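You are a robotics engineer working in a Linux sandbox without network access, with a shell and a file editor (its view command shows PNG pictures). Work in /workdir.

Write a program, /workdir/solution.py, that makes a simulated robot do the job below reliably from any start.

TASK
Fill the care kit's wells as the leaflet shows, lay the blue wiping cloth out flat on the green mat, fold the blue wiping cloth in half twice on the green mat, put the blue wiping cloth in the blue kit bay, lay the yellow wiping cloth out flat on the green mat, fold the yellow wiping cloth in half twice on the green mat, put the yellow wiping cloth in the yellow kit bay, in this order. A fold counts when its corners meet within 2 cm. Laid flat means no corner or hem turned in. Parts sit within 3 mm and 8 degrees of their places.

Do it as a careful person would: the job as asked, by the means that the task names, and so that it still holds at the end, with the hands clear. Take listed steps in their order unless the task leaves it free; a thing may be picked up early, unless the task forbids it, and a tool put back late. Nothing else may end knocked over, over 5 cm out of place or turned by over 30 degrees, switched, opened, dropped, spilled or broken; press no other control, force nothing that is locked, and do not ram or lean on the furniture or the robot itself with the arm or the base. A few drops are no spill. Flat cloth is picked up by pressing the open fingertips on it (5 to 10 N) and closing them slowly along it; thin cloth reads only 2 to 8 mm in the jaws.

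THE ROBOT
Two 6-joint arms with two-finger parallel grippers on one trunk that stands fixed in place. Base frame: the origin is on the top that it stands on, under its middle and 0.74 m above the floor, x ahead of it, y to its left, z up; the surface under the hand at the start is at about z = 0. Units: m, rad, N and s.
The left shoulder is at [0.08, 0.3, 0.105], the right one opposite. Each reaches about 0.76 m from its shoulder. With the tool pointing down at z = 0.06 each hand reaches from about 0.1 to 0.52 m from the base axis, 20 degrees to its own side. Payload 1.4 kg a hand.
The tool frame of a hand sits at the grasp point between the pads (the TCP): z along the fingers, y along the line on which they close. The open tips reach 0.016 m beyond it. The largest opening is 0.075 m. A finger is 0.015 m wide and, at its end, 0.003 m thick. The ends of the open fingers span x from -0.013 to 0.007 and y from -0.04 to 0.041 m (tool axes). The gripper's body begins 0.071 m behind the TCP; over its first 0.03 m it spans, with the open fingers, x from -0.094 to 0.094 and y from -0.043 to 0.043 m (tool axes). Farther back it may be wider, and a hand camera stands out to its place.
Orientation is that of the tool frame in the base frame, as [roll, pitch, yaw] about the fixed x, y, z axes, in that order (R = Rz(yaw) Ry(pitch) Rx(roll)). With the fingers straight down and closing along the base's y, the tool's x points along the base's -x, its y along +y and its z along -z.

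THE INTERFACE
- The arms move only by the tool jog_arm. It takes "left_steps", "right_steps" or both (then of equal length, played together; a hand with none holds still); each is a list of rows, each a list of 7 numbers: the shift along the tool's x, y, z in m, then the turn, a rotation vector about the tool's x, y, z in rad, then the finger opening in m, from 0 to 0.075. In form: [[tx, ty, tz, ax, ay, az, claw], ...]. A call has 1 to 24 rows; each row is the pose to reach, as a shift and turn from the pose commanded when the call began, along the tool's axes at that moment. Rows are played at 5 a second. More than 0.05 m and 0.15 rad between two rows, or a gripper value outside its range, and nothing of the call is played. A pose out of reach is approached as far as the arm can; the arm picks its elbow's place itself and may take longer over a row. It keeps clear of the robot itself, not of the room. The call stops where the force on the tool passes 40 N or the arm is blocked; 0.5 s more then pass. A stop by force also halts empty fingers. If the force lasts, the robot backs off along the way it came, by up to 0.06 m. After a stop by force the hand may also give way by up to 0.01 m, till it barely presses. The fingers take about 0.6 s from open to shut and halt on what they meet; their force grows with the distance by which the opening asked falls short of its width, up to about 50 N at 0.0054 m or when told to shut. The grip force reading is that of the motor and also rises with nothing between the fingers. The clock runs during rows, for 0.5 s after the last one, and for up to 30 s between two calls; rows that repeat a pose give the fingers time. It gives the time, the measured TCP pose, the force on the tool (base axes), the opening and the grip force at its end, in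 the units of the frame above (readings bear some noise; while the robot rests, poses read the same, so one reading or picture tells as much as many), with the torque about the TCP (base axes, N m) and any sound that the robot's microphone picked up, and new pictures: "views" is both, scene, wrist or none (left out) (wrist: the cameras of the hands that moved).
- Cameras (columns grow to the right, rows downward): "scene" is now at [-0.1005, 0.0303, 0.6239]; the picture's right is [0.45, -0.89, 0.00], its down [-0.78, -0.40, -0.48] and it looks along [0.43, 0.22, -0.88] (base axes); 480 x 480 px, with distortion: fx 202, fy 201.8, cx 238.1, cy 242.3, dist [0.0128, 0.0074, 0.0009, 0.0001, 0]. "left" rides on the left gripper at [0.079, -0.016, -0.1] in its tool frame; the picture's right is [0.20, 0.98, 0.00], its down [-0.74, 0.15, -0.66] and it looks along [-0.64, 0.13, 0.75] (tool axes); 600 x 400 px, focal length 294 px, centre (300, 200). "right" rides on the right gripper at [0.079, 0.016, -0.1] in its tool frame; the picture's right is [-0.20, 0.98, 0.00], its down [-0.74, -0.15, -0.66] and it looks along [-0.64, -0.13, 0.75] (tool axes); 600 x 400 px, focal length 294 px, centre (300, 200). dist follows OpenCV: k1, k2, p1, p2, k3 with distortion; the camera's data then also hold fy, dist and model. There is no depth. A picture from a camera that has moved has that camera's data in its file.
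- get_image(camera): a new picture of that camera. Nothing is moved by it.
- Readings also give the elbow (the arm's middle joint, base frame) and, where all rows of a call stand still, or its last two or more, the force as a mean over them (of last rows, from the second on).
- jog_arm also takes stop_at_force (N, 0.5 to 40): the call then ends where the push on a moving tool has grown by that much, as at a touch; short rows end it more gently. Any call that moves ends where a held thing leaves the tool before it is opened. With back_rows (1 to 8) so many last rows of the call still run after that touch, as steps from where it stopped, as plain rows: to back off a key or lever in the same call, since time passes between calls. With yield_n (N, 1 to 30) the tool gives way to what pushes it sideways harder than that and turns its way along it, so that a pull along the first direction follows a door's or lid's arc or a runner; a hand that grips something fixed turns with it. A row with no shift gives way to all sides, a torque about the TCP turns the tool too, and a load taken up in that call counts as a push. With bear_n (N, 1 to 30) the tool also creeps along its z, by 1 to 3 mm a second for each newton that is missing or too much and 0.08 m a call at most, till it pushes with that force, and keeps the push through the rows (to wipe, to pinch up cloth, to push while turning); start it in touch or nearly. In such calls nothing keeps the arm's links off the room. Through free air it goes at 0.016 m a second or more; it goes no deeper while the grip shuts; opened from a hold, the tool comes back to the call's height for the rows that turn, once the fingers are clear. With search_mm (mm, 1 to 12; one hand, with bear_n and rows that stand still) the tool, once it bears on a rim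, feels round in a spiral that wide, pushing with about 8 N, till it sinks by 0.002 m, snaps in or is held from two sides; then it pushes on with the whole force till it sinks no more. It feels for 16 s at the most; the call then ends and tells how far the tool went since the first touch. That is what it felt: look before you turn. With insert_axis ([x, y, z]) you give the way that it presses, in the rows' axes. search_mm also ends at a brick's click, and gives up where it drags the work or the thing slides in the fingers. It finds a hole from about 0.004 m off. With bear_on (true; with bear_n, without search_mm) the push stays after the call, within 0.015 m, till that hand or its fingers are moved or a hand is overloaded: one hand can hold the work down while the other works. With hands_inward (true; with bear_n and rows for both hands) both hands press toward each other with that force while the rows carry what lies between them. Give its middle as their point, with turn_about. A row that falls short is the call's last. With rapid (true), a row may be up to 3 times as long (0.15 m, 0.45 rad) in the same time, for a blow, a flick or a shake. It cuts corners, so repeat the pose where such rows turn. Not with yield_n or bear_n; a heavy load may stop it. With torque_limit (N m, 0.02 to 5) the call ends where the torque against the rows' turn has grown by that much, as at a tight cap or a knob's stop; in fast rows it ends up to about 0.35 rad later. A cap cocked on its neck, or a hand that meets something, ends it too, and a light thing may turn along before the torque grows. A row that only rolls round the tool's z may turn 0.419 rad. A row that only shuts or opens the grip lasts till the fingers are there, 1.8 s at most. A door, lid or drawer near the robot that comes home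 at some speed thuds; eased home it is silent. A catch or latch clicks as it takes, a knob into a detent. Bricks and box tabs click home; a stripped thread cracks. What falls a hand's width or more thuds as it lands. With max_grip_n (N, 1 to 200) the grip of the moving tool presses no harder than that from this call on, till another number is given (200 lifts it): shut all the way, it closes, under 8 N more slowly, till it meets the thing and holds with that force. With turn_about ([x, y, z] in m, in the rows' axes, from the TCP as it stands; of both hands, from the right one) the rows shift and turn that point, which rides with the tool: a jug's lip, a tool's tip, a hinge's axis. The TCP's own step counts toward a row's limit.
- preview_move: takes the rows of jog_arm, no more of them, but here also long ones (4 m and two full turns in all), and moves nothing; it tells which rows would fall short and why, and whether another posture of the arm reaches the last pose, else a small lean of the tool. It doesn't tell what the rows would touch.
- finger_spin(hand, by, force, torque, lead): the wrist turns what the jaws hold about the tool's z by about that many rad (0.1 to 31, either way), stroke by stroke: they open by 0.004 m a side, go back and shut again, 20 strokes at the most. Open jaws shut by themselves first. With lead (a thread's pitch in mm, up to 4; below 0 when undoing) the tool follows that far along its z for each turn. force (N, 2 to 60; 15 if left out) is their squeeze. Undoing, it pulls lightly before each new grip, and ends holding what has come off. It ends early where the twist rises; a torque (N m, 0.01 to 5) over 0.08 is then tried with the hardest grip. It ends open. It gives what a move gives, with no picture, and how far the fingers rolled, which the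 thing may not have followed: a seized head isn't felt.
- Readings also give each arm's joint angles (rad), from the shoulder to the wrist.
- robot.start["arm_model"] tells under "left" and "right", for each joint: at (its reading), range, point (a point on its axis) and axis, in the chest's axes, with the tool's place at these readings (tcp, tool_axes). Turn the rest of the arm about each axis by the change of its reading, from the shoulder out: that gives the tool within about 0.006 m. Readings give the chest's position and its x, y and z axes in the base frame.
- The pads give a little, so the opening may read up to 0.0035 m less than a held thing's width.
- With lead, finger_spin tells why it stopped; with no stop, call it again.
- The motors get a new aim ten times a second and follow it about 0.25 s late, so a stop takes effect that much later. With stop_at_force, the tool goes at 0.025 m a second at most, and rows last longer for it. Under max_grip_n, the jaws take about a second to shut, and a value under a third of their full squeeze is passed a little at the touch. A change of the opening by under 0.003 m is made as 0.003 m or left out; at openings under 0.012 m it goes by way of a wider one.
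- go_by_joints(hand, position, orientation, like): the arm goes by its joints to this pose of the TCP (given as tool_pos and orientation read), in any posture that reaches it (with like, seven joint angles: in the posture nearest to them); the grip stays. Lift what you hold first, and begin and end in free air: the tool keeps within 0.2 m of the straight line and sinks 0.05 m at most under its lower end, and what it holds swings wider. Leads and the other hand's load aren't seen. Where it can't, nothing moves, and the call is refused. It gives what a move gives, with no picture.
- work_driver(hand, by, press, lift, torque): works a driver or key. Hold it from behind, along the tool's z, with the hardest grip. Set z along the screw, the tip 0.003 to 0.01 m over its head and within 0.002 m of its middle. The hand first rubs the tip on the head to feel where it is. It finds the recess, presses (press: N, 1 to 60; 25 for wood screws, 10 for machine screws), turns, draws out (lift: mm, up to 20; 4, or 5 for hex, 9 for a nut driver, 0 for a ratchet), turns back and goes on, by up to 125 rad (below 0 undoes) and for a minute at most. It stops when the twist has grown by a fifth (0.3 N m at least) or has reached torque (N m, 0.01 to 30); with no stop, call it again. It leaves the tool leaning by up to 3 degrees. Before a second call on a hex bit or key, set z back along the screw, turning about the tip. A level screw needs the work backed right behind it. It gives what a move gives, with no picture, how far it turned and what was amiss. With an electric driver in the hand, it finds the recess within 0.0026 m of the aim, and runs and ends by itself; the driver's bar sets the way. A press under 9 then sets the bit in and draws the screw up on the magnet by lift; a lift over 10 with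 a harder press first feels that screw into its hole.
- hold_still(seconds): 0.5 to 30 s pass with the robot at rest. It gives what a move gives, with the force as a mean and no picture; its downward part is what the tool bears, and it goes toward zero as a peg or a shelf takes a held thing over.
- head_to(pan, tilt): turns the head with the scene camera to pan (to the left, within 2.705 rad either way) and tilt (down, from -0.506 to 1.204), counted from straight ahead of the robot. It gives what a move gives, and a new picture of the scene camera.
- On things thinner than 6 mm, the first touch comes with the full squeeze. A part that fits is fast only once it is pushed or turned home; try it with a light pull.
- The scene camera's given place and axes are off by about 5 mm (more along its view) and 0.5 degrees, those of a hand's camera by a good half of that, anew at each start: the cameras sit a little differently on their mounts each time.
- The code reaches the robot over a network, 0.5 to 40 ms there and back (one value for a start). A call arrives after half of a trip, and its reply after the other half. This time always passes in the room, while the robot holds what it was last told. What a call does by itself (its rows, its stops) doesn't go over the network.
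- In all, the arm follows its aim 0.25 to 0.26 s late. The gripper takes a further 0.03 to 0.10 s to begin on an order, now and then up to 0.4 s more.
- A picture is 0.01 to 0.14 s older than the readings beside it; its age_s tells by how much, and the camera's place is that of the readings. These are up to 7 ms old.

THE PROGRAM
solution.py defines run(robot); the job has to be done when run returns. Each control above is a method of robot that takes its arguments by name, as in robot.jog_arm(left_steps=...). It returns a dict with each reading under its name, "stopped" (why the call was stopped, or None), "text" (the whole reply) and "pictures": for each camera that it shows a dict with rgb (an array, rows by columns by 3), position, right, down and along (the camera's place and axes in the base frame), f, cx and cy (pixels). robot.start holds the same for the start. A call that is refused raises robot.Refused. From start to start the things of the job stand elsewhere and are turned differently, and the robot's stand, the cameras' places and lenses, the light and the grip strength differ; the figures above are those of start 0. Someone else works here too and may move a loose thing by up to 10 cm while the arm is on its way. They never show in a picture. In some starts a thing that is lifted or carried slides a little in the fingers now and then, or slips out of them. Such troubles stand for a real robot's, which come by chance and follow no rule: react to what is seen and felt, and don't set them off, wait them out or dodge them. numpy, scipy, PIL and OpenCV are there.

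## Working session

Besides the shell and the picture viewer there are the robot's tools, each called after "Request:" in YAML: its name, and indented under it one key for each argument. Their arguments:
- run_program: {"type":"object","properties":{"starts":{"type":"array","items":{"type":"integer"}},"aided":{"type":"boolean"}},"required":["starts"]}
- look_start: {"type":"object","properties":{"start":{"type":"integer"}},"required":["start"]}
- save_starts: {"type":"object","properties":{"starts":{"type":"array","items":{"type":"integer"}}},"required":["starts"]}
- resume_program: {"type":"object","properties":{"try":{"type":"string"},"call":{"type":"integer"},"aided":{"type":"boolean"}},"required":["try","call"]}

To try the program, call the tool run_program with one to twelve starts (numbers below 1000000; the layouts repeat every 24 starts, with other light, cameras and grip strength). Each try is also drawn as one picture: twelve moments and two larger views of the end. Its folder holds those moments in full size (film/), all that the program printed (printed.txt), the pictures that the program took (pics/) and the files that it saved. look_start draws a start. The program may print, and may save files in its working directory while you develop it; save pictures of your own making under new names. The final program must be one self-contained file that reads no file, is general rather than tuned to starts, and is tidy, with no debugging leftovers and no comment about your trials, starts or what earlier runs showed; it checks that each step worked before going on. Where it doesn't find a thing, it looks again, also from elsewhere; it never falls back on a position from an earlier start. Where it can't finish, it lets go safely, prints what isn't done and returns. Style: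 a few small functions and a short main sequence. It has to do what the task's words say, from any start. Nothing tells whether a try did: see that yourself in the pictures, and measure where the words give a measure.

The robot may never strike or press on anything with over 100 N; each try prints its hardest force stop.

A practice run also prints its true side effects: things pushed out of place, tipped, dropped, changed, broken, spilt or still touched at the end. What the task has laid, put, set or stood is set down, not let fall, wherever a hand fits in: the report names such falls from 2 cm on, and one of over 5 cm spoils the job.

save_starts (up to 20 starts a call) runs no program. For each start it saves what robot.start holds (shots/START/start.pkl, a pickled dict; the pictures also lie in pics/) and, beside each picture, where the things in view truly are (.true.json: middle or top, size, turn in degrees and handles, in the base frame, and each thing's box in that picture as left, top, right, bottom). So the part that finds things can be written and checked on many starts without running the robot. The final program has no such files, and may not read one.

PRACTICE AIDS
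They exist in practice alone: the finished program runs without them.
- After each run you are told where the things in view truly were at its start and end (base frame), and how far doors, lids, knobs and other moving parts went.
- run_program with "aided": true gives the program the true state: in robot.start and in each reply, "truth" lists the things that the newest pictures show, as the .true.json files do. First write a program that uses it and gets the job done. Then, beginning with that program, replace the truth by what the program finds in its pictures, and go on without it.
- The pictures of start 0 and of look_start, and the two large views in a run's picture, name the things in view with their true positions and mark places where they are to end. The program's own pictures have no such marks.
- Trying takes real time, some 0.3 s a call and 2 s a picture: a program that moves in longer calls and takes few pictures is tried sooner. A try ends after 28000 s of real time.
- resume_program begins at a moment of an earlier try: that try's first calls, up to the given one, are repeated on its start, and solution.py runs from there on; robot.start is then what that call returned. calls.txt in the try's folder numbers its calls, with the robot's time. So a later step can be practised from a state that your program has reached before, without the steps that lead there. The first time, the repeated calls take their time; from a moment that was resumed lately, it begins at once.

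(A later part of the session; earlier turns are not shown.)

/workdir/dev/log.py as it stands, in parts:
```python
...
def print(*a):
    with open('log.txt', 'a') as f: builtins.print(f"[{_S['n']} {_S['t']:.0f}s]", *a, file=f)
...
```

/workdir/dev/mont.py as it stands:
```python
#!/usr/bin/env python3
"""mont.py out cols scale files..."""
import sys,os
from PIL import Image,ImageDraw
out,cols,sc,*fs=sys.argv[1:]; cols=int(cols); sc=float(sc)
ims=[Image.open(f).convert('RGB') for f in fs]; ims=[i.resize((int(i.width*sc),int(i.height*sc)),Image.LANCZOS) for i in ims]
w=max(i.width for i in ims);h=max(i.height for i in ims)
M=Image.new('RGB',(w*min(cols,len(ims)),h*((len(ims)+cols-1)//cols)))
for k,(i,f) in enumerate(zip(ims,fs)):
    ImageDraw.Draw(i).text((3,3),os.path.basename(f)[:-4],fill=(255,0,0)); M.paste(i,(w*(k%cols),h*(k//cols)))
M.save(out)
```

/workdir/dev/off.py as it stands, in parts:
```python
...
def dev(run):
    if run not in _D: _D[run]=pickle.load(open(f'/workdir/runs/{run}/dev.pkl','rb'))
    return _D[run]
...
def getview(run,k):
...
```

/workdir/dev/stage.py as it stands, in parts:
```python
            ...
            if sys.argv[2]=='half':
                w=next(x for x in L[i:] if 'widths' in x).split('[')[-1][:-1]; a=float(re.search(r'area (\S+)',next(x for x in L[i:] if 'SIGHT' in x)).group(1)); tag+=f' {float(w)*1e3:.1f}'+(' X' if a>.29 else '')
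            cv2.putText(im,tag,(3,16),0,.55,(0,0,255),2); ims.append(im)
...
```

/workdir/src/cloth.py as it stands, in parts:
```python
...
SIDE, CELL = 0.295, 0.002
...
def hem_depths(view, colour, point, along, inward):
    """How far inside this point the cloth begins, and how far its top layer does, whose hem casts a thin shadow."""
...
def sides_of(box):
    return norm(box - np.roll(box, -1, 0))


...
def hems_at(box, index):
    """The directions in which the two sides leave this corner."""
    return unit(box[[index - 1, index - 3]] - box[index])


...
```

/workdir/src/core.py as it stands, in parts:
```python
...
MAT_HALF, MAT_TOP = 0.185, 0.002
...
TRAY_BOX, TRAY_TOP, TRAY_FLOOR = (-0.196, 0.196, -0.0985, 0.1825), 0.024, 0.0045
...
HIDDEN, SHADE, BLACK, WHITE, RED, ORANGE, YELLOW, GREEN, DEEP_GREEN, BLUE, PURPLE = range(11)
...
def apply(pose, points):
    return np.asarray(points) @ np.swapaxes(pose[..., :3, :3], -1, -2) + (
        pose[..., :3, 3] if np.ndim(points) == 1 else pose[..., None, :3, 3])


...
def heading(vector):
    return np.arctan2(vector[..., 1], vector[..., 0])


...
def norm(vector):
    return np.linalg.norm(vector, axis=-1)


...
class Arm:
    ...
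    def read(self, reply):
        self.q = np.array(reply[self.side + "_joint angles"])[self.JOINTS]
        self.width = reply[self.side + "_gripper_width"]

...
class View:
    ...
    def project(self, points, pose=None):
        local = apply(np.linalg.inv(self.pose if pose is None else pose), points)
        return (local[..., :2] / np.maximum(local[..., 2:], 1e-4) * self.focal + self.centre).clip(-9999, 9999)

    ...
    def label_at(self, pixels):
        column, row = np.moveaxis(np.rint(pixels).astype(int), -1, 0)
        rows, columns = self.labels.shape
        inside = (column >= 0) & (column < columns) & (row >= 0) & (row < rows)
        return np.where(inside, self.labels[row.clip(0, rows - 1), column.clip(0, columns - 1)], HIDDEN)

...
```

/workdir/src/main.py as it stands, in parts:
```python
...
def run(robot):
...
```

View /workdir/tmp/a.png

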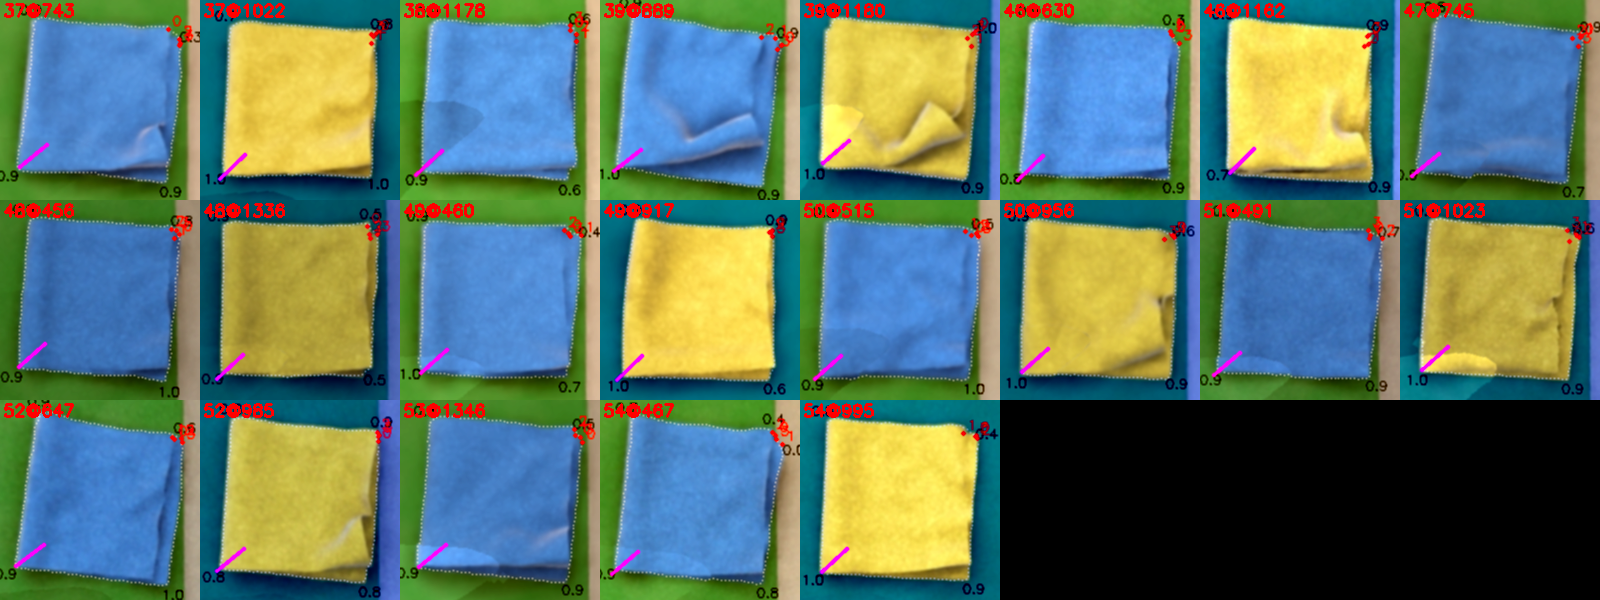

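```bash
cd /workdir && cat > tmp/u3.py <<'E'
exec(open('dev/off.py').read())
import re
for f in sorted(glob.glob('runs/070_start*/log.txt')):
    L=open(f).read().split('\n'); run=f.split('/')[1]; blue=0
    for l in L:
        if 'VARIANT' in l: blue+=1; var=l.split('VARIANT')[1]
        if 'SIGHT' in l: last=l
        if '] BAY' in l:
            k=int(last.split('SIGHT v ')[1].split()[0]); v=getview(run,k); box=np.c_[np.array(eval(re.search(r'(\[\[.*?\]\])',last).group(1)))/1000,[.004]*4]
            box=box[np.argsort((heading(box-box.mean(0))-np.pi/2)%(2*np.pi))]; colour=BLUE if blue==1 else YELLOW
            out=[]
            for vv in (v,):
                corner,ways=box[1],hems_at(box,1)
                out.append((np.array([hem_depths(vv,colour,corner+.018*a,a,i) for i,a in (ways,ways[::-1])])*1000).round().tolist())
            print(run,last.split()[0],var,out)
E
python3 tmp/u3.py
```

```text
070_start37 [743  0.7 0.01 [[[-0.0, -0.0], [-2.0, 14.0]]]
070_start37 [1022  0.95 0.003 [[[-0.0, -0.0], [-2.0, 9.0]]]
070_start38 [1178  0.95 0.003 [[[-3.0, -3.0], [-2.0, 9.0]]]
070_start39 [889  0.7 0.003 [[[-0.0, -0.0], [-1.0, -1.0]]]
070_start39 [1180  0.95 0.01 [[[-0.0, -0.0], [-1.0, -1.0]]]
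070_start46 [630  0.95 0.003 [[[-0.0, 4.0], [-1.0, 8.0]]]
070_start46 [1162  0.7 0.01 [[[-1.0, 2.0], [-0.0, 14.0]]]
070_start47 [745  0.7 0.003 [[[-0.0, 3.0], [-2.0, 7.0]]]
070_start48 [456  0.95 0.01 [[[-0.0, -0.0], [-1.0, 9.0]]]
070_start48 [1336  0.7 0.003 [[[-1.0, -1.0], [-1.0, 6.0]]]
070_start49 [460  0.7 0.01 [[[-1.0, -1.0], [1.0, 9.0]]]
070_start49 [917  0.95 0.003 [[[-1.0, -1.0], [-1.0, 10.0]]]
070_start50 [515  0.95 0.003 [[[0.0, 0.0], [-1.0, 13.0]]]
070_start50 [956  0.7 0.01 [[[-1.0, -1.0], [-1.0, -1.0]]]
070_start51 [491  0.7 0.003 [[[-0.0, 3.0], [0.0, 0.0]]]
070_start51 [1023  0.95 0.01 [[[-0.0, 12.0], [-1.0, 5.0]]]
070_start52 [647  0.95 0.01 [[[0.0, 16.0], [-0.0, 6.0]]]
070_start52 [985  0.7 0.003 [[[-0.0, 2.0], [-1.0, 17.0]]]
070_start53 [1346  0.7 0.01 [[[-1.0, 2.0], [-1.0, 15.0]]]
070_start54 [467  0.95 0.003 [[[-1.0, -1.0], [-0.0, 8.0]]]
070_start54 [995  0.7 0.01 [[[-2.0, -2.0], [0.0, 15.0]]]
```

```bash
cd /workdir && cat > tmp/u4.py <<'E'
exec(open('dev/off.py').read())
import re
ims=[]
for f in sorted(glob.glob('runs/070_start*/log.txt')+glob.glob('runs/069_start*/log.txt')):
    L=open(f).read().split('\n'); run=f.split('/')[1]; blue=0; var=''; on=False
    for l in L:
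        if 'VARIANT' in l: var=l.split('VARIANT')[1].split()[0]
        if 'FOLD2' in l: on=True
        if 'SIGHT' in l and on:
            on=False; last=l
            if float(re.search(r'area (\S+)',l).group(1))>.29 or '[[' not in l: continue
            k=int(last.split('SIGHT v ')[1].split()[0]); v=getview(run,k); box=np.c_[np.array(eval(re.search(r'(\[\[.*?\]\])',last).group(1)))/1000,[.004]*4]
            box=box[np.argsort((heading(box-box.mean(0))-np.pi/2)%(2*np.pi))]
            ways=hems_at(box,1); u=np.arange(.165,-.015,-.001)
            G=box[1]+u[:,None,None]*ways[1]+u[None,:,None]*ways[0]; px=v.project(G).astype(np.float32)
            im=cv2.remap(v.rgb,px,None,cv2.INTER_LINEAR); light=np.log1p(im.mean(2))
            g=ndimage.gaussian_gradient_magnitude(light,1.2); inner=(u>.02)&(u<.085); hid=ndimage.binary_dilation(v.label_at(px)==HIDDEN,iterations=4)
            gi=np.where(hid,0,g)[np.ix_(inner,inner)]
            med=np.median(im[60:120,60:120],(0,1)); im=((im-med)*1.6+med).clip(0,255).astype(np.uint8)[...,::-1].copy()
            cv2.putText(im,f'{run[1:3]}_{run[9:]} {var}',(3,14),0,.5,(0,0,255),2); cv2.putText(im,f'{np.percentile(gi,99)*1000:.0f} {(gi>.012).sum()}',(3,34),0,.55,(0,0,0),2); ims.append(im)
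c=9
while len(ims)%c: ims.append(ims[0]*0)
cv2.imwrite('tmp/a.png',np.vstack([np.hstack(ims[i:i+c]) for i in range(0,len(ims),c)]))
E
python3 tmp/u4.py
```

```text
(no output)
```

View /workdir/tmp/a.png

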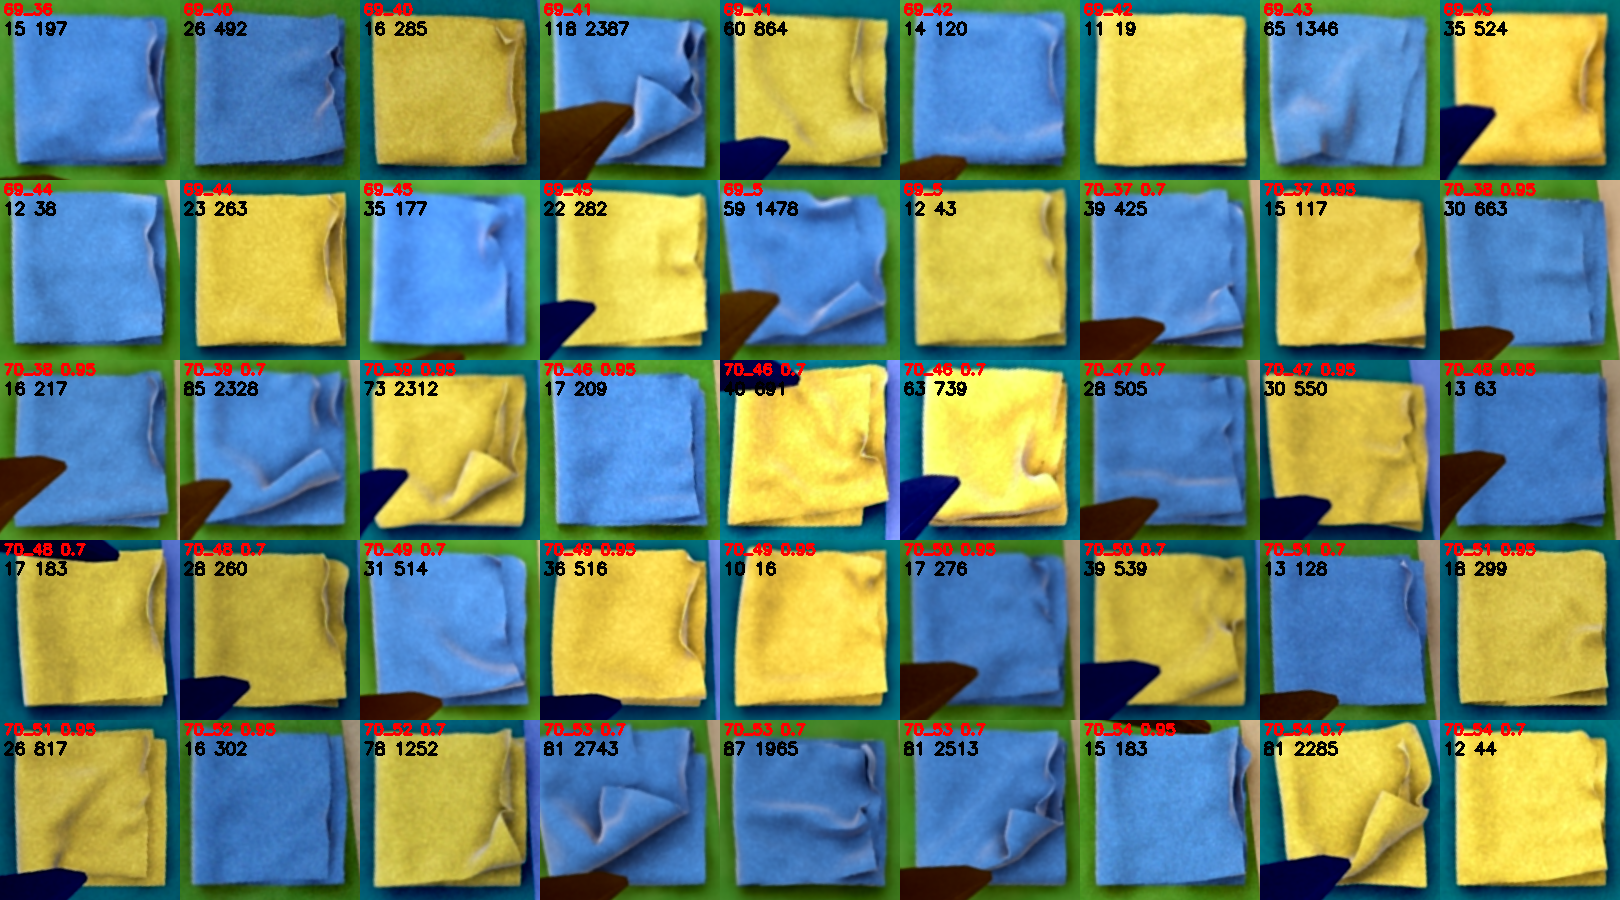

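```bash
cd /workdir; cat > tmp/u5.py <<'E'
exec(open('dev/off.py').read())
import re
ims=[]
for f in sorted(glob.glob('runs/070_start*/log.txt')):
    L=open(f).read().split('\n'); run=f.split('/')[1]; blue=0; var=''; on=False
    for l in L:
        if 'VARIANT' in l: var=l.split('VARIANT')[1].split()[0]
        if 'SIGHT' in l: last=l
        if '] BAY' in l or 'FORCED' in l:
            k=int(last.split('SIGHT v ')[1].split()[0]); V=dev(run)['views']
            while V[k]['pose'][2,3]>.28 or V[k]['width']<.07: k-=1
            v=getview(run,k); box=np.c_[np.array(eval(re.search(r'(\[\[.*?\]\])',last).group(1)))/1000,[.004]*4]
            box=box[np.argsort((heading(box-box.mean(0))-np.pi/2)%(2*np.pi))]
            ways=hems_at(box,1); u=np.arange(.165,-.015,-.001)
            G=box[1]+u[:,None,None]*ways[1]+u[None,:,None]*ways[0]; px=v.project(G).astype(np.float32)
            im=cv2.remap(v.rgb,px,None,cv2.INTER_LINEAR); light=np.log1p(im.mean(2))
            g=ndimage.gaussian_gradient_magnitude(light,1.2); inner=(u>.022)&(u<.085); hid=ndimage.binary_dilation(v.label_at(px)==HIDDEN,iterations=4)
            gi=np.where(hid,0,g)[np.ix_(inner,inner)]
            med=np.median(im[40:80,60:120],(0,1)); im=((im-med)*1.6+med).clip(0,255).astype(np.uint8)[...,::-1].copy()
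            cv2.putText(im,f'{run[1:3]}_{run[9:]} {var}',(3,14),0,.5,(0,0,255),2); cv2.putText(im,f'{np.percentile(gi,99)*1000:.0f} {(gi>.02).sum()}',(3,34),0,.55,(0,0,0),2); ims.append(im)
c=8
while len(ims)%c: ims.append(ims[0]*0)
cv2.imwrite('tmp/a.png',np.vstack([np.hstack(ims[i:i+c]) for i in range(0,len(ims),c)]))
E
python3 tmp/u5.py
```

```text
(no output)
```

View /workdir/tmp/a.png

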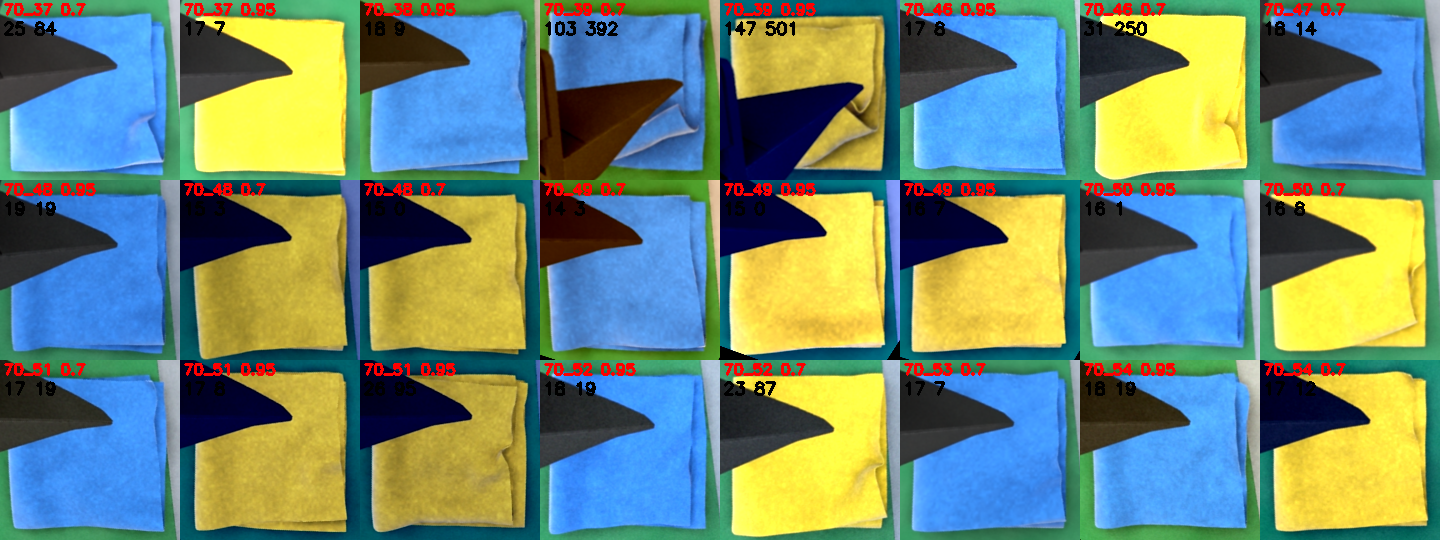

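```bash
cd /workdir && cat > tmp/u6.py <<'E'
import re,glob,sys,numpy as np
rows=[]
for f in sorted(glob.glob('runs/070_start*/log.txt')+glob.glob('runs/069_start*/log.txt')):
    L=open(f).read().split('\n'); on=False; var=''
    for i,a in enumerate(L):
        if 'VARIANT' in a: var=a.split('VARIANT')[1].split()[0]
        if 'FOLD1' in a: flap=next(x for x in L[i:] if 'widths' in x).split('widths')[1]
        if 'FOLD2' in a: on=True; out=f.split('/')[1]+a.split()[0]+' '+var+' flap'+flap
        if on and 'widths' in a: w=float(a.split('[')[-1][:-1])
        if on and 'release' in a: out+=' rel '+a.split(']] ')[-1]
        if on and 'SIGHT' in a:
            on=False; m=re.search(r'truth (\[\[.*?\]\])',L[i+1]); P=np.array(eval(m.group(1))); o=P[:,2].argsort(); P=P[o]
            rows.append((w,out+' area'+a.split('area')[1][:6]+str((P[1:]-P[0]).tolist())))
for r in sorted(rows): print(*r)
E
python3 tmp/u6.py | head -60
```

```text
0.0022 070_start38[401 0.95 flap [0.0018, 0.0014] rel [0.002] area 0.32 [[-43, -173, 3], [-46, -177, 3], [-51, -161, 23]]
0.0022 070_start39[656 0.7 flap [0.0017, 0.0013] rel [0.0022] area 0.33 [[54, 179, 0], [0, 8, 9], [12, 4, 10]]
0.0023 069_start45[618  flap [0.0016, 0.0016] rel [0.0023] area 0.27 [[1, 4, 3], [-10, 12, 4], [-19, 18, 10]]
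0.0024 069_start43[645  flap [0.0018, 0.0015] rel [0.0024] area 0.26 [[0, -4, 1], [-5, 15, 5], [-11, -5, 5]]
0.0024 070_start39[847 0.7 flap [0.0014, 0.0014] rel [0.0024] area 0.26 [[5, -3, 7], [9, 30, 7], [10, 6, 17]]
0.0024 070_start51[701 0.95 flap [0.0016, 0.0022] rel [0.0024] area 0.26 [[5, 5, 6], [-1, 1, 8], [4, 10, 14]]
0.0024 070_start52[587 0.95 flap [0.0014, 0.0022] rel [0.0024] area 0.27 [[6, 0, 0], [8, 14, 8], [6, 15, 12]]
0.0025 070_start37[681 0.7 flap [0.0016, 0.0025] rel [0.0027] area 0.26 [[-5, 3, 5], [18, 16, 6], [4, 1, 8]]
0.0025 070_start38[761 0.95 flap [0.0016, 0.0018] rel [0.0025] area 0.26 [[-8, 0, 10], [-6, -9, 12], [-6, 15, 19]]
0.0025 070_start46[570 0.95 flap [0.002, 0.002] rel [0.0025] area 0.26 [[11, 4, 3], [15, 13, 4], [12, 17, 10]]
0.0026 070_start48[414 0.95 flap [0.0016, 0.0016] rel [0.0026] area 0.26 [[4, -4, 1], [7, 3, 4], [5, 6, 21]]
0.0027 069_start45[964  flap [0.002, 0.0016] rel [0.0027] area 0.26 [[2, -2, 1], [-6, 3, 4], [0, 6, 19]]
0.0027 069_start5[680  flap [0.0015, 0.0015] rel [0.0027] area 0.27 [[13, 6, 1], [12, 14, 2], [10, 34, 6]]
0.0027 070_start49[875 0.95 flap [0.0017, 0.0017] rel [0.0027] area 0.26 [[-5, 0, 7], [1, 0, 13], [-11, 4, 15]]
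0.0027 070_start53[880 0.7 flap [0.0016, 0.0016] rel [0.0027] area 0.25 [[6, -1, 2], [-8, 24, 23], [-11, 20, 28]]
0.0028 070_start48[678 0.7 flap [0.0016, 0.0018] rel [0.0028] area 0.25 [[2, -3, 2], [-4, -3, 3], [3, 0, 17]]
0.0029 070_start38[1136 0.95 flap [0.0016, 0.0014] rel [0.0029] area 0.26 [[-15, -6, 1], [-9, -3, 5], [-7, 12, 17]]
0.0029 070_start47[974 0.95 flap [0.0014, 0.0017] rel [0.0029] area 0.26 [[2, -15, 5], [1, -4, 10], [-5, -1, 14]]
0.0029 070_start50[473 0.95 flap [0.0021, 0.0015] rel [0.0029] area 0.27 [[0, -6, 0], [2, -4, 3], [-4, 14, 15]]
0.0029 070_start50[914 0.7 flap [0.0015, 0.0028] rel [0.0029] area 0.26 [[-2, 1, 2], [1, 3, 15], [-16, 16, 23]]
0.003 069_start41[733  flap [0.0015, 0.0011] rel [0.003] area 0.25 [[0, 2, 2], [-2, -8, 7], [-10, 20, 24]]
0.0031 069_start40[785  flap [0.0017, 0.0014] rel [0.0031] area 0.26 [[-1, -2, 4], [-11, 8, 19], [-4, 10, 24]]
0.0032 069_start42[848  flap [0.0016, 0.0016] rel [0.0032] area 0.26 [[6, -4, 1], [11, 2, 10], [9, -1, 10]]
0.0032 070_start46[1120 0.7 flap [0.0014, 0.0017] rel [0.0032] area 0.25 [[-7, -1, 3], [-7, 0, 4], [-1, 7, 17]]
0.0032 070_start46[864 0.7 flap [0.0012, 0.0012] rel [0.0032] area 0.26 [[5, -1, 1], [13, -8, 2], [4, 7, 9]]
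0.0033 070_start54[953 0.7 flap [0.0022, 0.0018] rel [0.0033] area 0.26 [[-5, 1, 9], [-2, 3, 9], [-3, 19, 15]]
0.0034 069_start42[637  flap [0.0018, 0.0016] rel [0.0034] area 0.27 [[6, -3, 3], [12, -1, 3], [-6, 5, 10]]
0.0034 070_start37[980 0.95 flap [0.0016, 0.0013] rel [0.0034] area 0.25 [[8, -2, 7], [7, 5, 14], [5, 4, 15]]
0.0034 070_start52[943 0.7 flap [0.0023, 0.0018] rel [0.0034] area 0.26 [[-6, 1, 2], [-8, 4, 4], [0, 13, 26]]
0.0035 070_start47[685 0.7 flap [0.0017, 0.0017] rel [0.0035] area 0.26 [[8, 0, 6], [8, 2, 6], [8, 20, 13]]
0.0035 070_start51[945 0.95 flap [0.0016, 0.0019] rel [0.0032] area 0.26 [[8, 11, 5], [-3, -1, 8], [-1, 20, 21]]
0.0037 069_start40[1100  flap [0.0017, 0.0024] rel [0.0037] area 0.26 [[-2, -5, 8], [-29, 16, 18], [-9, -2, 19]]
0.004 070_start54[425 0.95 flap [0.0015, 0.0018] rel [0.0037] area 0.26 [[-13, -3, 0], [-4, -2, 0], [3, 3, 14]]
0.0041 070_start39[1138 0.95 flap [0.0017, 0.0014] rel [0.0038] area 0.26 [[15, -3, 5], [11, 1, 14], [6, 17, 18]]
0.0041 070_start49[649 0.95 flap [0.0017, 0.0017] rel [0.0037] area 0.27 [[-2, 11, 2], [-7, 2, 12], [-3, 22, 21]]
0.0043 069_start36[429  flap [0.002, 0.0023] rel [0.0043] area 0.26 [[1, -3, 4], [-2, -3, 9], [-10, 12, 21]]
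0.0043 069_start44[676  flap [0.0017, 0.0026] rel [0.004] area 0.26 [[-3, 2, 3], [-1, 2, 15], [-9, 18, 22]]
0.0062 070_start48[1294 0.7 flap [0.0016, 0.0016] rel [0.0044] area 0.26 [[4, 0, 1], [0, -6, 2], [7, 22, 21]]
0.007 070_start48[1035 0.7 flap [0.0016, 0.0018] rel [0.0068] area 0.33 [[43, 184, 4], [-8, -4, 4], [2, 6, 5]]
0.0078 070_start53[678 0.7 flap [0.0016, 0.0016] rel [0.0024] area 0.29 [[37, 70, 8], [22, 13, 9], [25, 11, 9]]
0.008 069_start41[441  flap [0.0019, 0.0015] rel [0.008] area 0.25 [[10, 1, 4], [5, 14, 15], [-4, -2, 17]]
0.0084 070_start54[703 0.7 flap [0.0022, 0.0018] rel [0.0084] area 0.25 [[23, 2, 0], [7, 0, 1], [-1, 27, 20]]
0.009 069_start43[982  flap [0.0021, 0.0015] rel [0.009] area 0.26 [[1, -1, 1], [0, -5, 15], [-6, 8, 22]]
0.0092 069_start44[430  flap [0.0017, 0.0017] rel [0.0092] area 0.26 [[3, -5, 3], [0, -8, 8], [-1, -2, 9]]
0.0095 070_start51[438 0.7 flap [0.0016, 0.0016] rel [0.0097] area 0.26 [[5, 2, 0], [-3, -11, 5], [-9, 15, 19]]
0.0099 069_start5[996  flap [0.0018, 0.0018] rel [0.0102] area 0.26 [[8, 2, 0], [2, 13, 10], [7, 2, 16]]
0.0105 069_start36[1010  flap [0.0016, 0.002] rel [0.0105] area 0.33 [[26, 192, 0], [3, 0, 8], [1, -1, 14]]
0.0105 070_start49[400 0.7 flap [0.0017, 0.002] rel [0.0102] area 0.26 [[2, 2, 1], [0, -1, 2], [-4, 24, 21]]
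0.0105 070_start53[1304 0.7 flap [0.0019, 0.0016] rel [0.0103] area 0.27 [[-7, -7, 5], [-3, -4, 5], [2, 2, 11]]
```

```bash
cd /workdir && cat > tmp/u7.py <<'E'
exec(open('dev/off.py').read())
import re
fs=[]
for f in sorted(glob.glob(f'runs/{sys.argv[1]}_start*/log.txt')):
    L=open(f).read().split('\n'); run=f.split('/')[1]
    for i,l in enumerate(L):
        if 'SIGHT' in l and '[[' in l and float(re.search(r'area (\S+)',l).group(1))>=.93:
            nxt=next(x for x in L[i+2:] if any(k in x for k in ('PINCH','SMOOTH','FOLD1','Traceback')))
            if 'PINCH' not in nxt: continue
            prev=next(x for x in L[i-1::-1] if any(k in x for k in ('PINCH','SMOOTH')))
            k=int(l.split('SIGHT v ')[1].split()[0]); m=dev(run)['views'][k]
            box=np.c_[np.array(eval(re.search(r'(\[\[.*?\]\])',l).group(1)))/1000,[.004]*4]; box=box[np.argsort((heading(box-box.mean(0))-np.pi/2)%(2*np.pi))]
            loc=apply(np.linalg.inv(m['mat']),box)
            why=[]
            if np.abs(sides_of(box)-SIDE).max()>.025: why.append('sides')
            if np.abs(loc).max()>=MAT_HALF+.002: why.append(f'mat{np.unravel_index(np.abs(loc).argmax(),loc.shape)[0]}{"xy"[np.abs(loc).argmax()%3]} {np.abs(loc).max()*1000:.0f}')
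            if (t:=apply(np.linalg.inv(m['tray']),box)[:,1].max())>=TRAY_BOX[2]-.028: why.append(f'tray {1000*(TRAY_BOX[2]-t):.0f}')
            if (t:=norm(box[2]-[.06,-.3,0]))>=.605: why.append(f'far {t*1000:.0f}')
            if (t:=norm(box[0]-[.06,.3,0]))<=.145: why.append(f'near {t*1000:.0f}')
            print(run[9:],l.split()[0],re.search(r'area \S+ stray \S+',l).group(0),'afterS' if 'SMOOTH' in prev else '',why,(loc.mean(0)[:2]*1000).round(),round(np.degrees(heading(box[3]+box[2]-box[0]-box[1]))),round(np.degrees(heading(box[3]+box[0]-box[2]-box[1]))-90))
            fs.append(f'runs/{run}/top_{int(l.split()[0][1:]):04d}.png')
open('tmp/fs.txt','w').write(' '.join(fs))
E
python3 tmp/u7.py 070 | head -70
```

```text
37 [265 area 0.93 stray 16.2  [] [ -5. -32.] -5 -4
37 [349 area 1.0 stray 16.6  ['near 145'] [-16.  -7.] 0 -1
37 [439 area 1.0 stray 17.3 afterS [] [-6. -2.] -2 -2
37 [461 area 0.97 stray 19.0  ['mat2y 209'] [  6. -38.] -9 -11
37 [497 area 0.97 stray 17.2  ['mat2y 201'] [ -5. -34.] -8 -9
37 [520 area 0.99 stray 20.6  ['mat2y 201'] [  2. -40.] -6 -6
37 [555 area 0.96 stray 19.2  ['mat2y 204'] [ -2. -34.] -9 -10
37 [574 area 0.99 stray 20.4  ['mat2y 200'] [  3. -39.] -6 -6
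37 [610 area 1.01 stray 11.1 afterS [] [ -2. -14.] -6 -5
37 [908 area 1.0 stray 5.2 afterS [] [-5. -1.] -3 -4
38 [281 area 0.98 stray 7.8  ['mat2y 190'] [  4. -31.] -4 -4
38 [331 area 1.0 stray 6.2 afterS [] [  2. -21.] -4 -3
38 [532 area 0.93 stray 12.6  ['sides', 'near 140'] [ -3. -31.] -1 -6
38 [549 area 0.95 stray 27.3  ['sides', 'near 140'] [  4. -28.] -4 0
38 [584 area 0.96 stray 8.5  ['sides', 'mat2y 199', 'near 142'] [-14. -33.] -7 -6
38 [614 area 0.95 stray 12.8  ['mat2y 209'] [ -8. -42.] -8 -8
38 [642 area 0.96 stray 8.4  ['mat2y 200'] [-13. -31.] -9 -6
38 [691 area 0.98 stray 7.1 afterS [] [ -5. -19.] -4 -5
38 [926 area 0.97 stray 7.4  ['near 144'] [ -5. -11.] -2 -3
38 [1000 area 0.97 stray 11.2 afterS [] [  4. -21.] -3 -3
38 [1044 area 0.97 stray 6.3 afterS ['near 142'] [ -1. -24.] -2 -1
38 [1066 area 1.0 stray 6.1  [] [  4. -18.] -4 -4
39 [287 area 1.01 stray 13.8 afterS ['mat2y 189'] [ -7. -23.] -8 -7
39 [315 area 0.95 stray 12.9  ['sides', 'mat2y 199'] [  7. -33.] -9 -7
39 [335 area 1.0 stray 10.7  ['mat2y 198'] [  2. -32.] -9 -9
39 [399 area 1.0 stray 11.2 afterS [] [ -8. -21.] -5 -6
39 [417 area 0.95 stray 17.8  ['mat2y 191'] [ 11. -32.] -6 -6
39 [448 area 0.99 stray 16.1  ['mat2y 187'] [ -6. -20.] -9 -11
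39 [511 area 1.0 stray 13.4 afterS [] [ -2. -21.] -4 -4
39 [539 area 0.98 stray 9.3  ['near 140'] [-20. -14.] 0 0
39 [584 area 1.01 stray 9.2 afterS [] [-2. -6.] -3 -5
39 [766 area 0.99 stray 9.0 afterS [] [  9. -17.] -9 -10
39 [1050 area 1.0 stray 6.2 afterS [] [-12.  -9.] -4 -4
46 [323 area 1.0 stray 12.5 afterS [] [ -8. -17.] -7 -6
46 [350 area 0.98 stray 15.2  ['near 118'] [-32. -26.] 2 -1
46 [396 area 1.01 stray 6.0 afterS [] [ 3. -7.] -6 -5
46 [459 area 0.99 stray 14.2  ['mat2y 191'] [  1. -33.] -6 -7
46 [508 area 1.01 stray 8.5 afterS [] [ -2. -18.] -3 -3
46 [794 area 0.98 stray 9.4 afterS [] [ -8. -18.] -7 -5
46 [1048 area 0.95 stray 10.0 afterS [] [  1. -11.] -3 -6
47 [429 area 0.97 stray 16.9  ['mat2y 196'] [  2. -35.] -6 -7
47 [447 area 0.96 stray 14.9  ['mat2y 199'] [  5. -39.] -6 -8
47 [486 area 0.98 stray 17.9  ['mat2y 190'] [  3. -30.] -5 -7
47 [606 area 1.0 stray 10.6 afterS [] [  5. -16.] -6 -6
47 [842 area 0.96 stray 21.3  ['mat2y 191'] [-27. -28.] -8 -7
47 [894 area 0.99 stray 7.5 afterS [] [  1. -23.] -4 -3
48 [294 area 0.95 stray 16.8  ['mat2y 188'] [ 10. -29.] -5 -4
48 [334 area 1.01 stray 8.8 afterS [] [  5. -25.] -4 -5
48 [573 area 0.99 stray 12.9  ['mat2y 204'] [ -3. -40.] -6 -6
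48 [612 area 0.98 stray 6.4 afterS [] [ -2. -24.] -5 -5
48 [823 area 0.95 stray 20.4  ['sides', 'mat2y 196'] [  1. -31.] -7 -11
48 [840 area 0.97 stray 18.1  ['mat2y 188'] [ -6. -28.] -4 -4
48 [863 area 0.99 stray 16.2  ['mat2y 191'] [ -5. -30.] -5 -4
48 [893 area 0.94 stray 16.1  ['mat2y 190'] [-11. -30.] -5 -6
48 [915 area 0.98 stray 16.5  ['mat2y 192'] [ -5. -32.] -4 -3
48 [973 area 0.99 stray 8.4 afterS [] [ -5. -12.] -1 -1
48 [1136 area 0.95 stray 16.0  ['mat2y 196', 'near 143'] [ -9. -38.] -4 -6
48 [1202 area 0.98 stray 9.5 afterS [] [  0. -23.] -2 -3
48 [1241 area 1.0 stray 5.7 afterS [] [ -6. -11.] -2 -3
49 [320 area 1.0 stray 5.2 afterS [] [  3. -17.] -1 -2
49 [571 area 0.98 stray 6.5 afterS [] [ -8. -20.] -5 -3
49 [764 area 0.98 stray 5.8  ['mat2y 220', 'near 136'] [ -6. -66.] -5 -7
49 [797 area 1.0 stray 5.4  [] [-4. -6.] -1 -1
50 [346 area 0.97 stray 26.4  [] [ 13. -22.] -5 -4
50 [395 area 1.0 stray 8.8 afterS [] [ -6. -23.] -4 -3
50 [674 area 0.99 stray 11.0  ['mat2y 195'] [ -4. -28.] -8 -6
50 [695 area 0.97 stray 9.6  ['mat2y 191'] [  0. -30.] -5 -4
50 [769 area 0.99 stray 11.4 afterS [] [ -3. -12.] -2 -2
50 [790 area 0.95 stray 19.6  ['sides', 'mat2y 195'] [  4. -33.] -5 -4
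50 [839 area 0.98 stray 10.0 afterS [] [ -6. -15.] -4 -2
```

```bash
cd /workdir && cat > tmp/u8.py <<'E'
exec(open('dev/off.py').read())
import re
R=[]
for f in sorted(glob.glob(f'runs/{sys.argv[1]}_start*/log.txt')):
    L=open(f).read().split('\n'); run=f.split('/')[1]
    for i,l in enumerate(L):
        if 'SIGHT' in l and '[[' in l and float(re.search(r'area (\S+)',l).group(1))>=.93 and 'release at' in L[i-1]:
            at=np.array(eval(re.search(r'at (\[\[.*?\]\])',L[i-1]).group(1)))/1000
            if len(at)<2: continue
            k=int(l.split('SIGHT v ')[1].split()[0]); m=dev(run)['views'][k]
            box=np.c_[np.array(eval(re.search(r'(\[\[.*?\]\])',l).group(1)))/1000,[.004]*4]; box=box[np.argsort((heading(box-box.mean(0))-np.pi/2)%(2*np.pi))]
            loc=apply(np.linalg.inv(m['mat']),box); h=apply(np.linalg.inv(m['mat']),at)
            R.append([norm(h[0]-h[1]),*h.mean(0)[:2],*loc.mean(0)[:2],*loc[0,:2],*loc[2,:2],heading(box[3]+box[2]-box[0]-box[1]),loc[3,0],loc[1,0]])
R=np.array(R)*1000
print('span, hand x y, centre x y, c0 x y, c2 x y, turn, c3x, c1x'); print(np.percentile(R,[3,10,50,90,97],axis=0).round()); print(len(R))
print(np.polyfit(R[:,0],R[:,4]-R[:,2],1),np.std(R[:,4]-R[:,2]),np.mean(R[:,4]-R[:,2]))
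E
python3 tmp/u8.py 070
```

```text
span, hand x y, centre x y, c0 x y, c2 x y, turn, c3x, c1x
[[ 227. -137.  -22.  -20.  -41. -164.  113.  107. -209. -156.  131. -177.]
 [ 233. -137.  -18.  -12.  -35. -147.  121.  117. -200. -140.  146. -169.]
 [ 252. -135.   -8.   -3.  -23. -137.  134.  130. -184.  -80.  157. -161.]
 [ 265. -134.   -1.    5.  -11. -120.  144.  140. -164.  -26.  169. -149.]
 [ 272. -133.    2.    9.   -5. -115.  151.  141. -154.    7.  174. -138.]]
93
[-0.023 -8.465] 8.592538693152973 -14.218285243171119
```

```bash
cd /workdir; cat dev/log_main.py | head -60; python3 dev/bays.py 070 >/dev/null
```

```text
def _before(name, pre):
    f = globals()[name]
    def g(*a, **k):
        pre(*a, **k); return f(*a, **k)
    globals()[name] = g
def _gaps(tag, near):
    P = _rep(tag, near)
    if P is None: return
    D = P[:, None] - P; d = np.sort(norm(D[..., :2])[np.triu_indices(4, 1)]); d3 = np.sort(norm(D)[np.triu_indices(4, 1)])
    print('RESULT', tag, *((_mm(d[:2]), _mm(d3[:2])) if tag == 'half' else (_mm(d[-1]), _mm(d3[-1]))))
_before('stow_cloth', lambda rig, colour: print('CLOTH', colour))
_before('fold_across', lambda *a: print('FOLD1')); _before('fold_along', lambda *a: print('FOLD2')); _before('put_in_bay', lambda *a: print('BAY'))
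_after(None, 'sight_folded', lambda box, *a: _gaps('half' if sides_of(box).max() > .22 else 'quarter', box.mean(0)[:2]))
def _bay(o, rig, colour):
    c = apply(rig.tray, (BAY_X[colour], 0, .01)); _gaps('bay', c[:2]); v = _S['cur']
    u = np.arange(.13, -.13, -.001); G = c + u[:, None, None] * [1, 0, 0] + u[None, :, None] * [0, 1, 0]
    cv2.imwrite(f"bay_{_S['n']:04d}.png", cv2.remap(v.rgb, v.project(G).astype(np.float32), None, cv2.INTER_CUBIC).clip(0, 255).astype(np.uint8)[..., ::-1])
_after(None, 'check_in_bay', _bay)
_after(None, 'spot_fallen', lambda o, rig, part, place: print('FALLEN', part.name, o is not None and _show(o), _cmp(part, place if o is None else o)))
_before('stand_up', lambda *a: print('STANDUP'))
def _limit(*a, **k):
    if time.time() - _S['t0'] > 60 * float(open('/workdir/dev/limit').read()): raise SystemError('time cap')
_before('sight_cloth', _limit)
```

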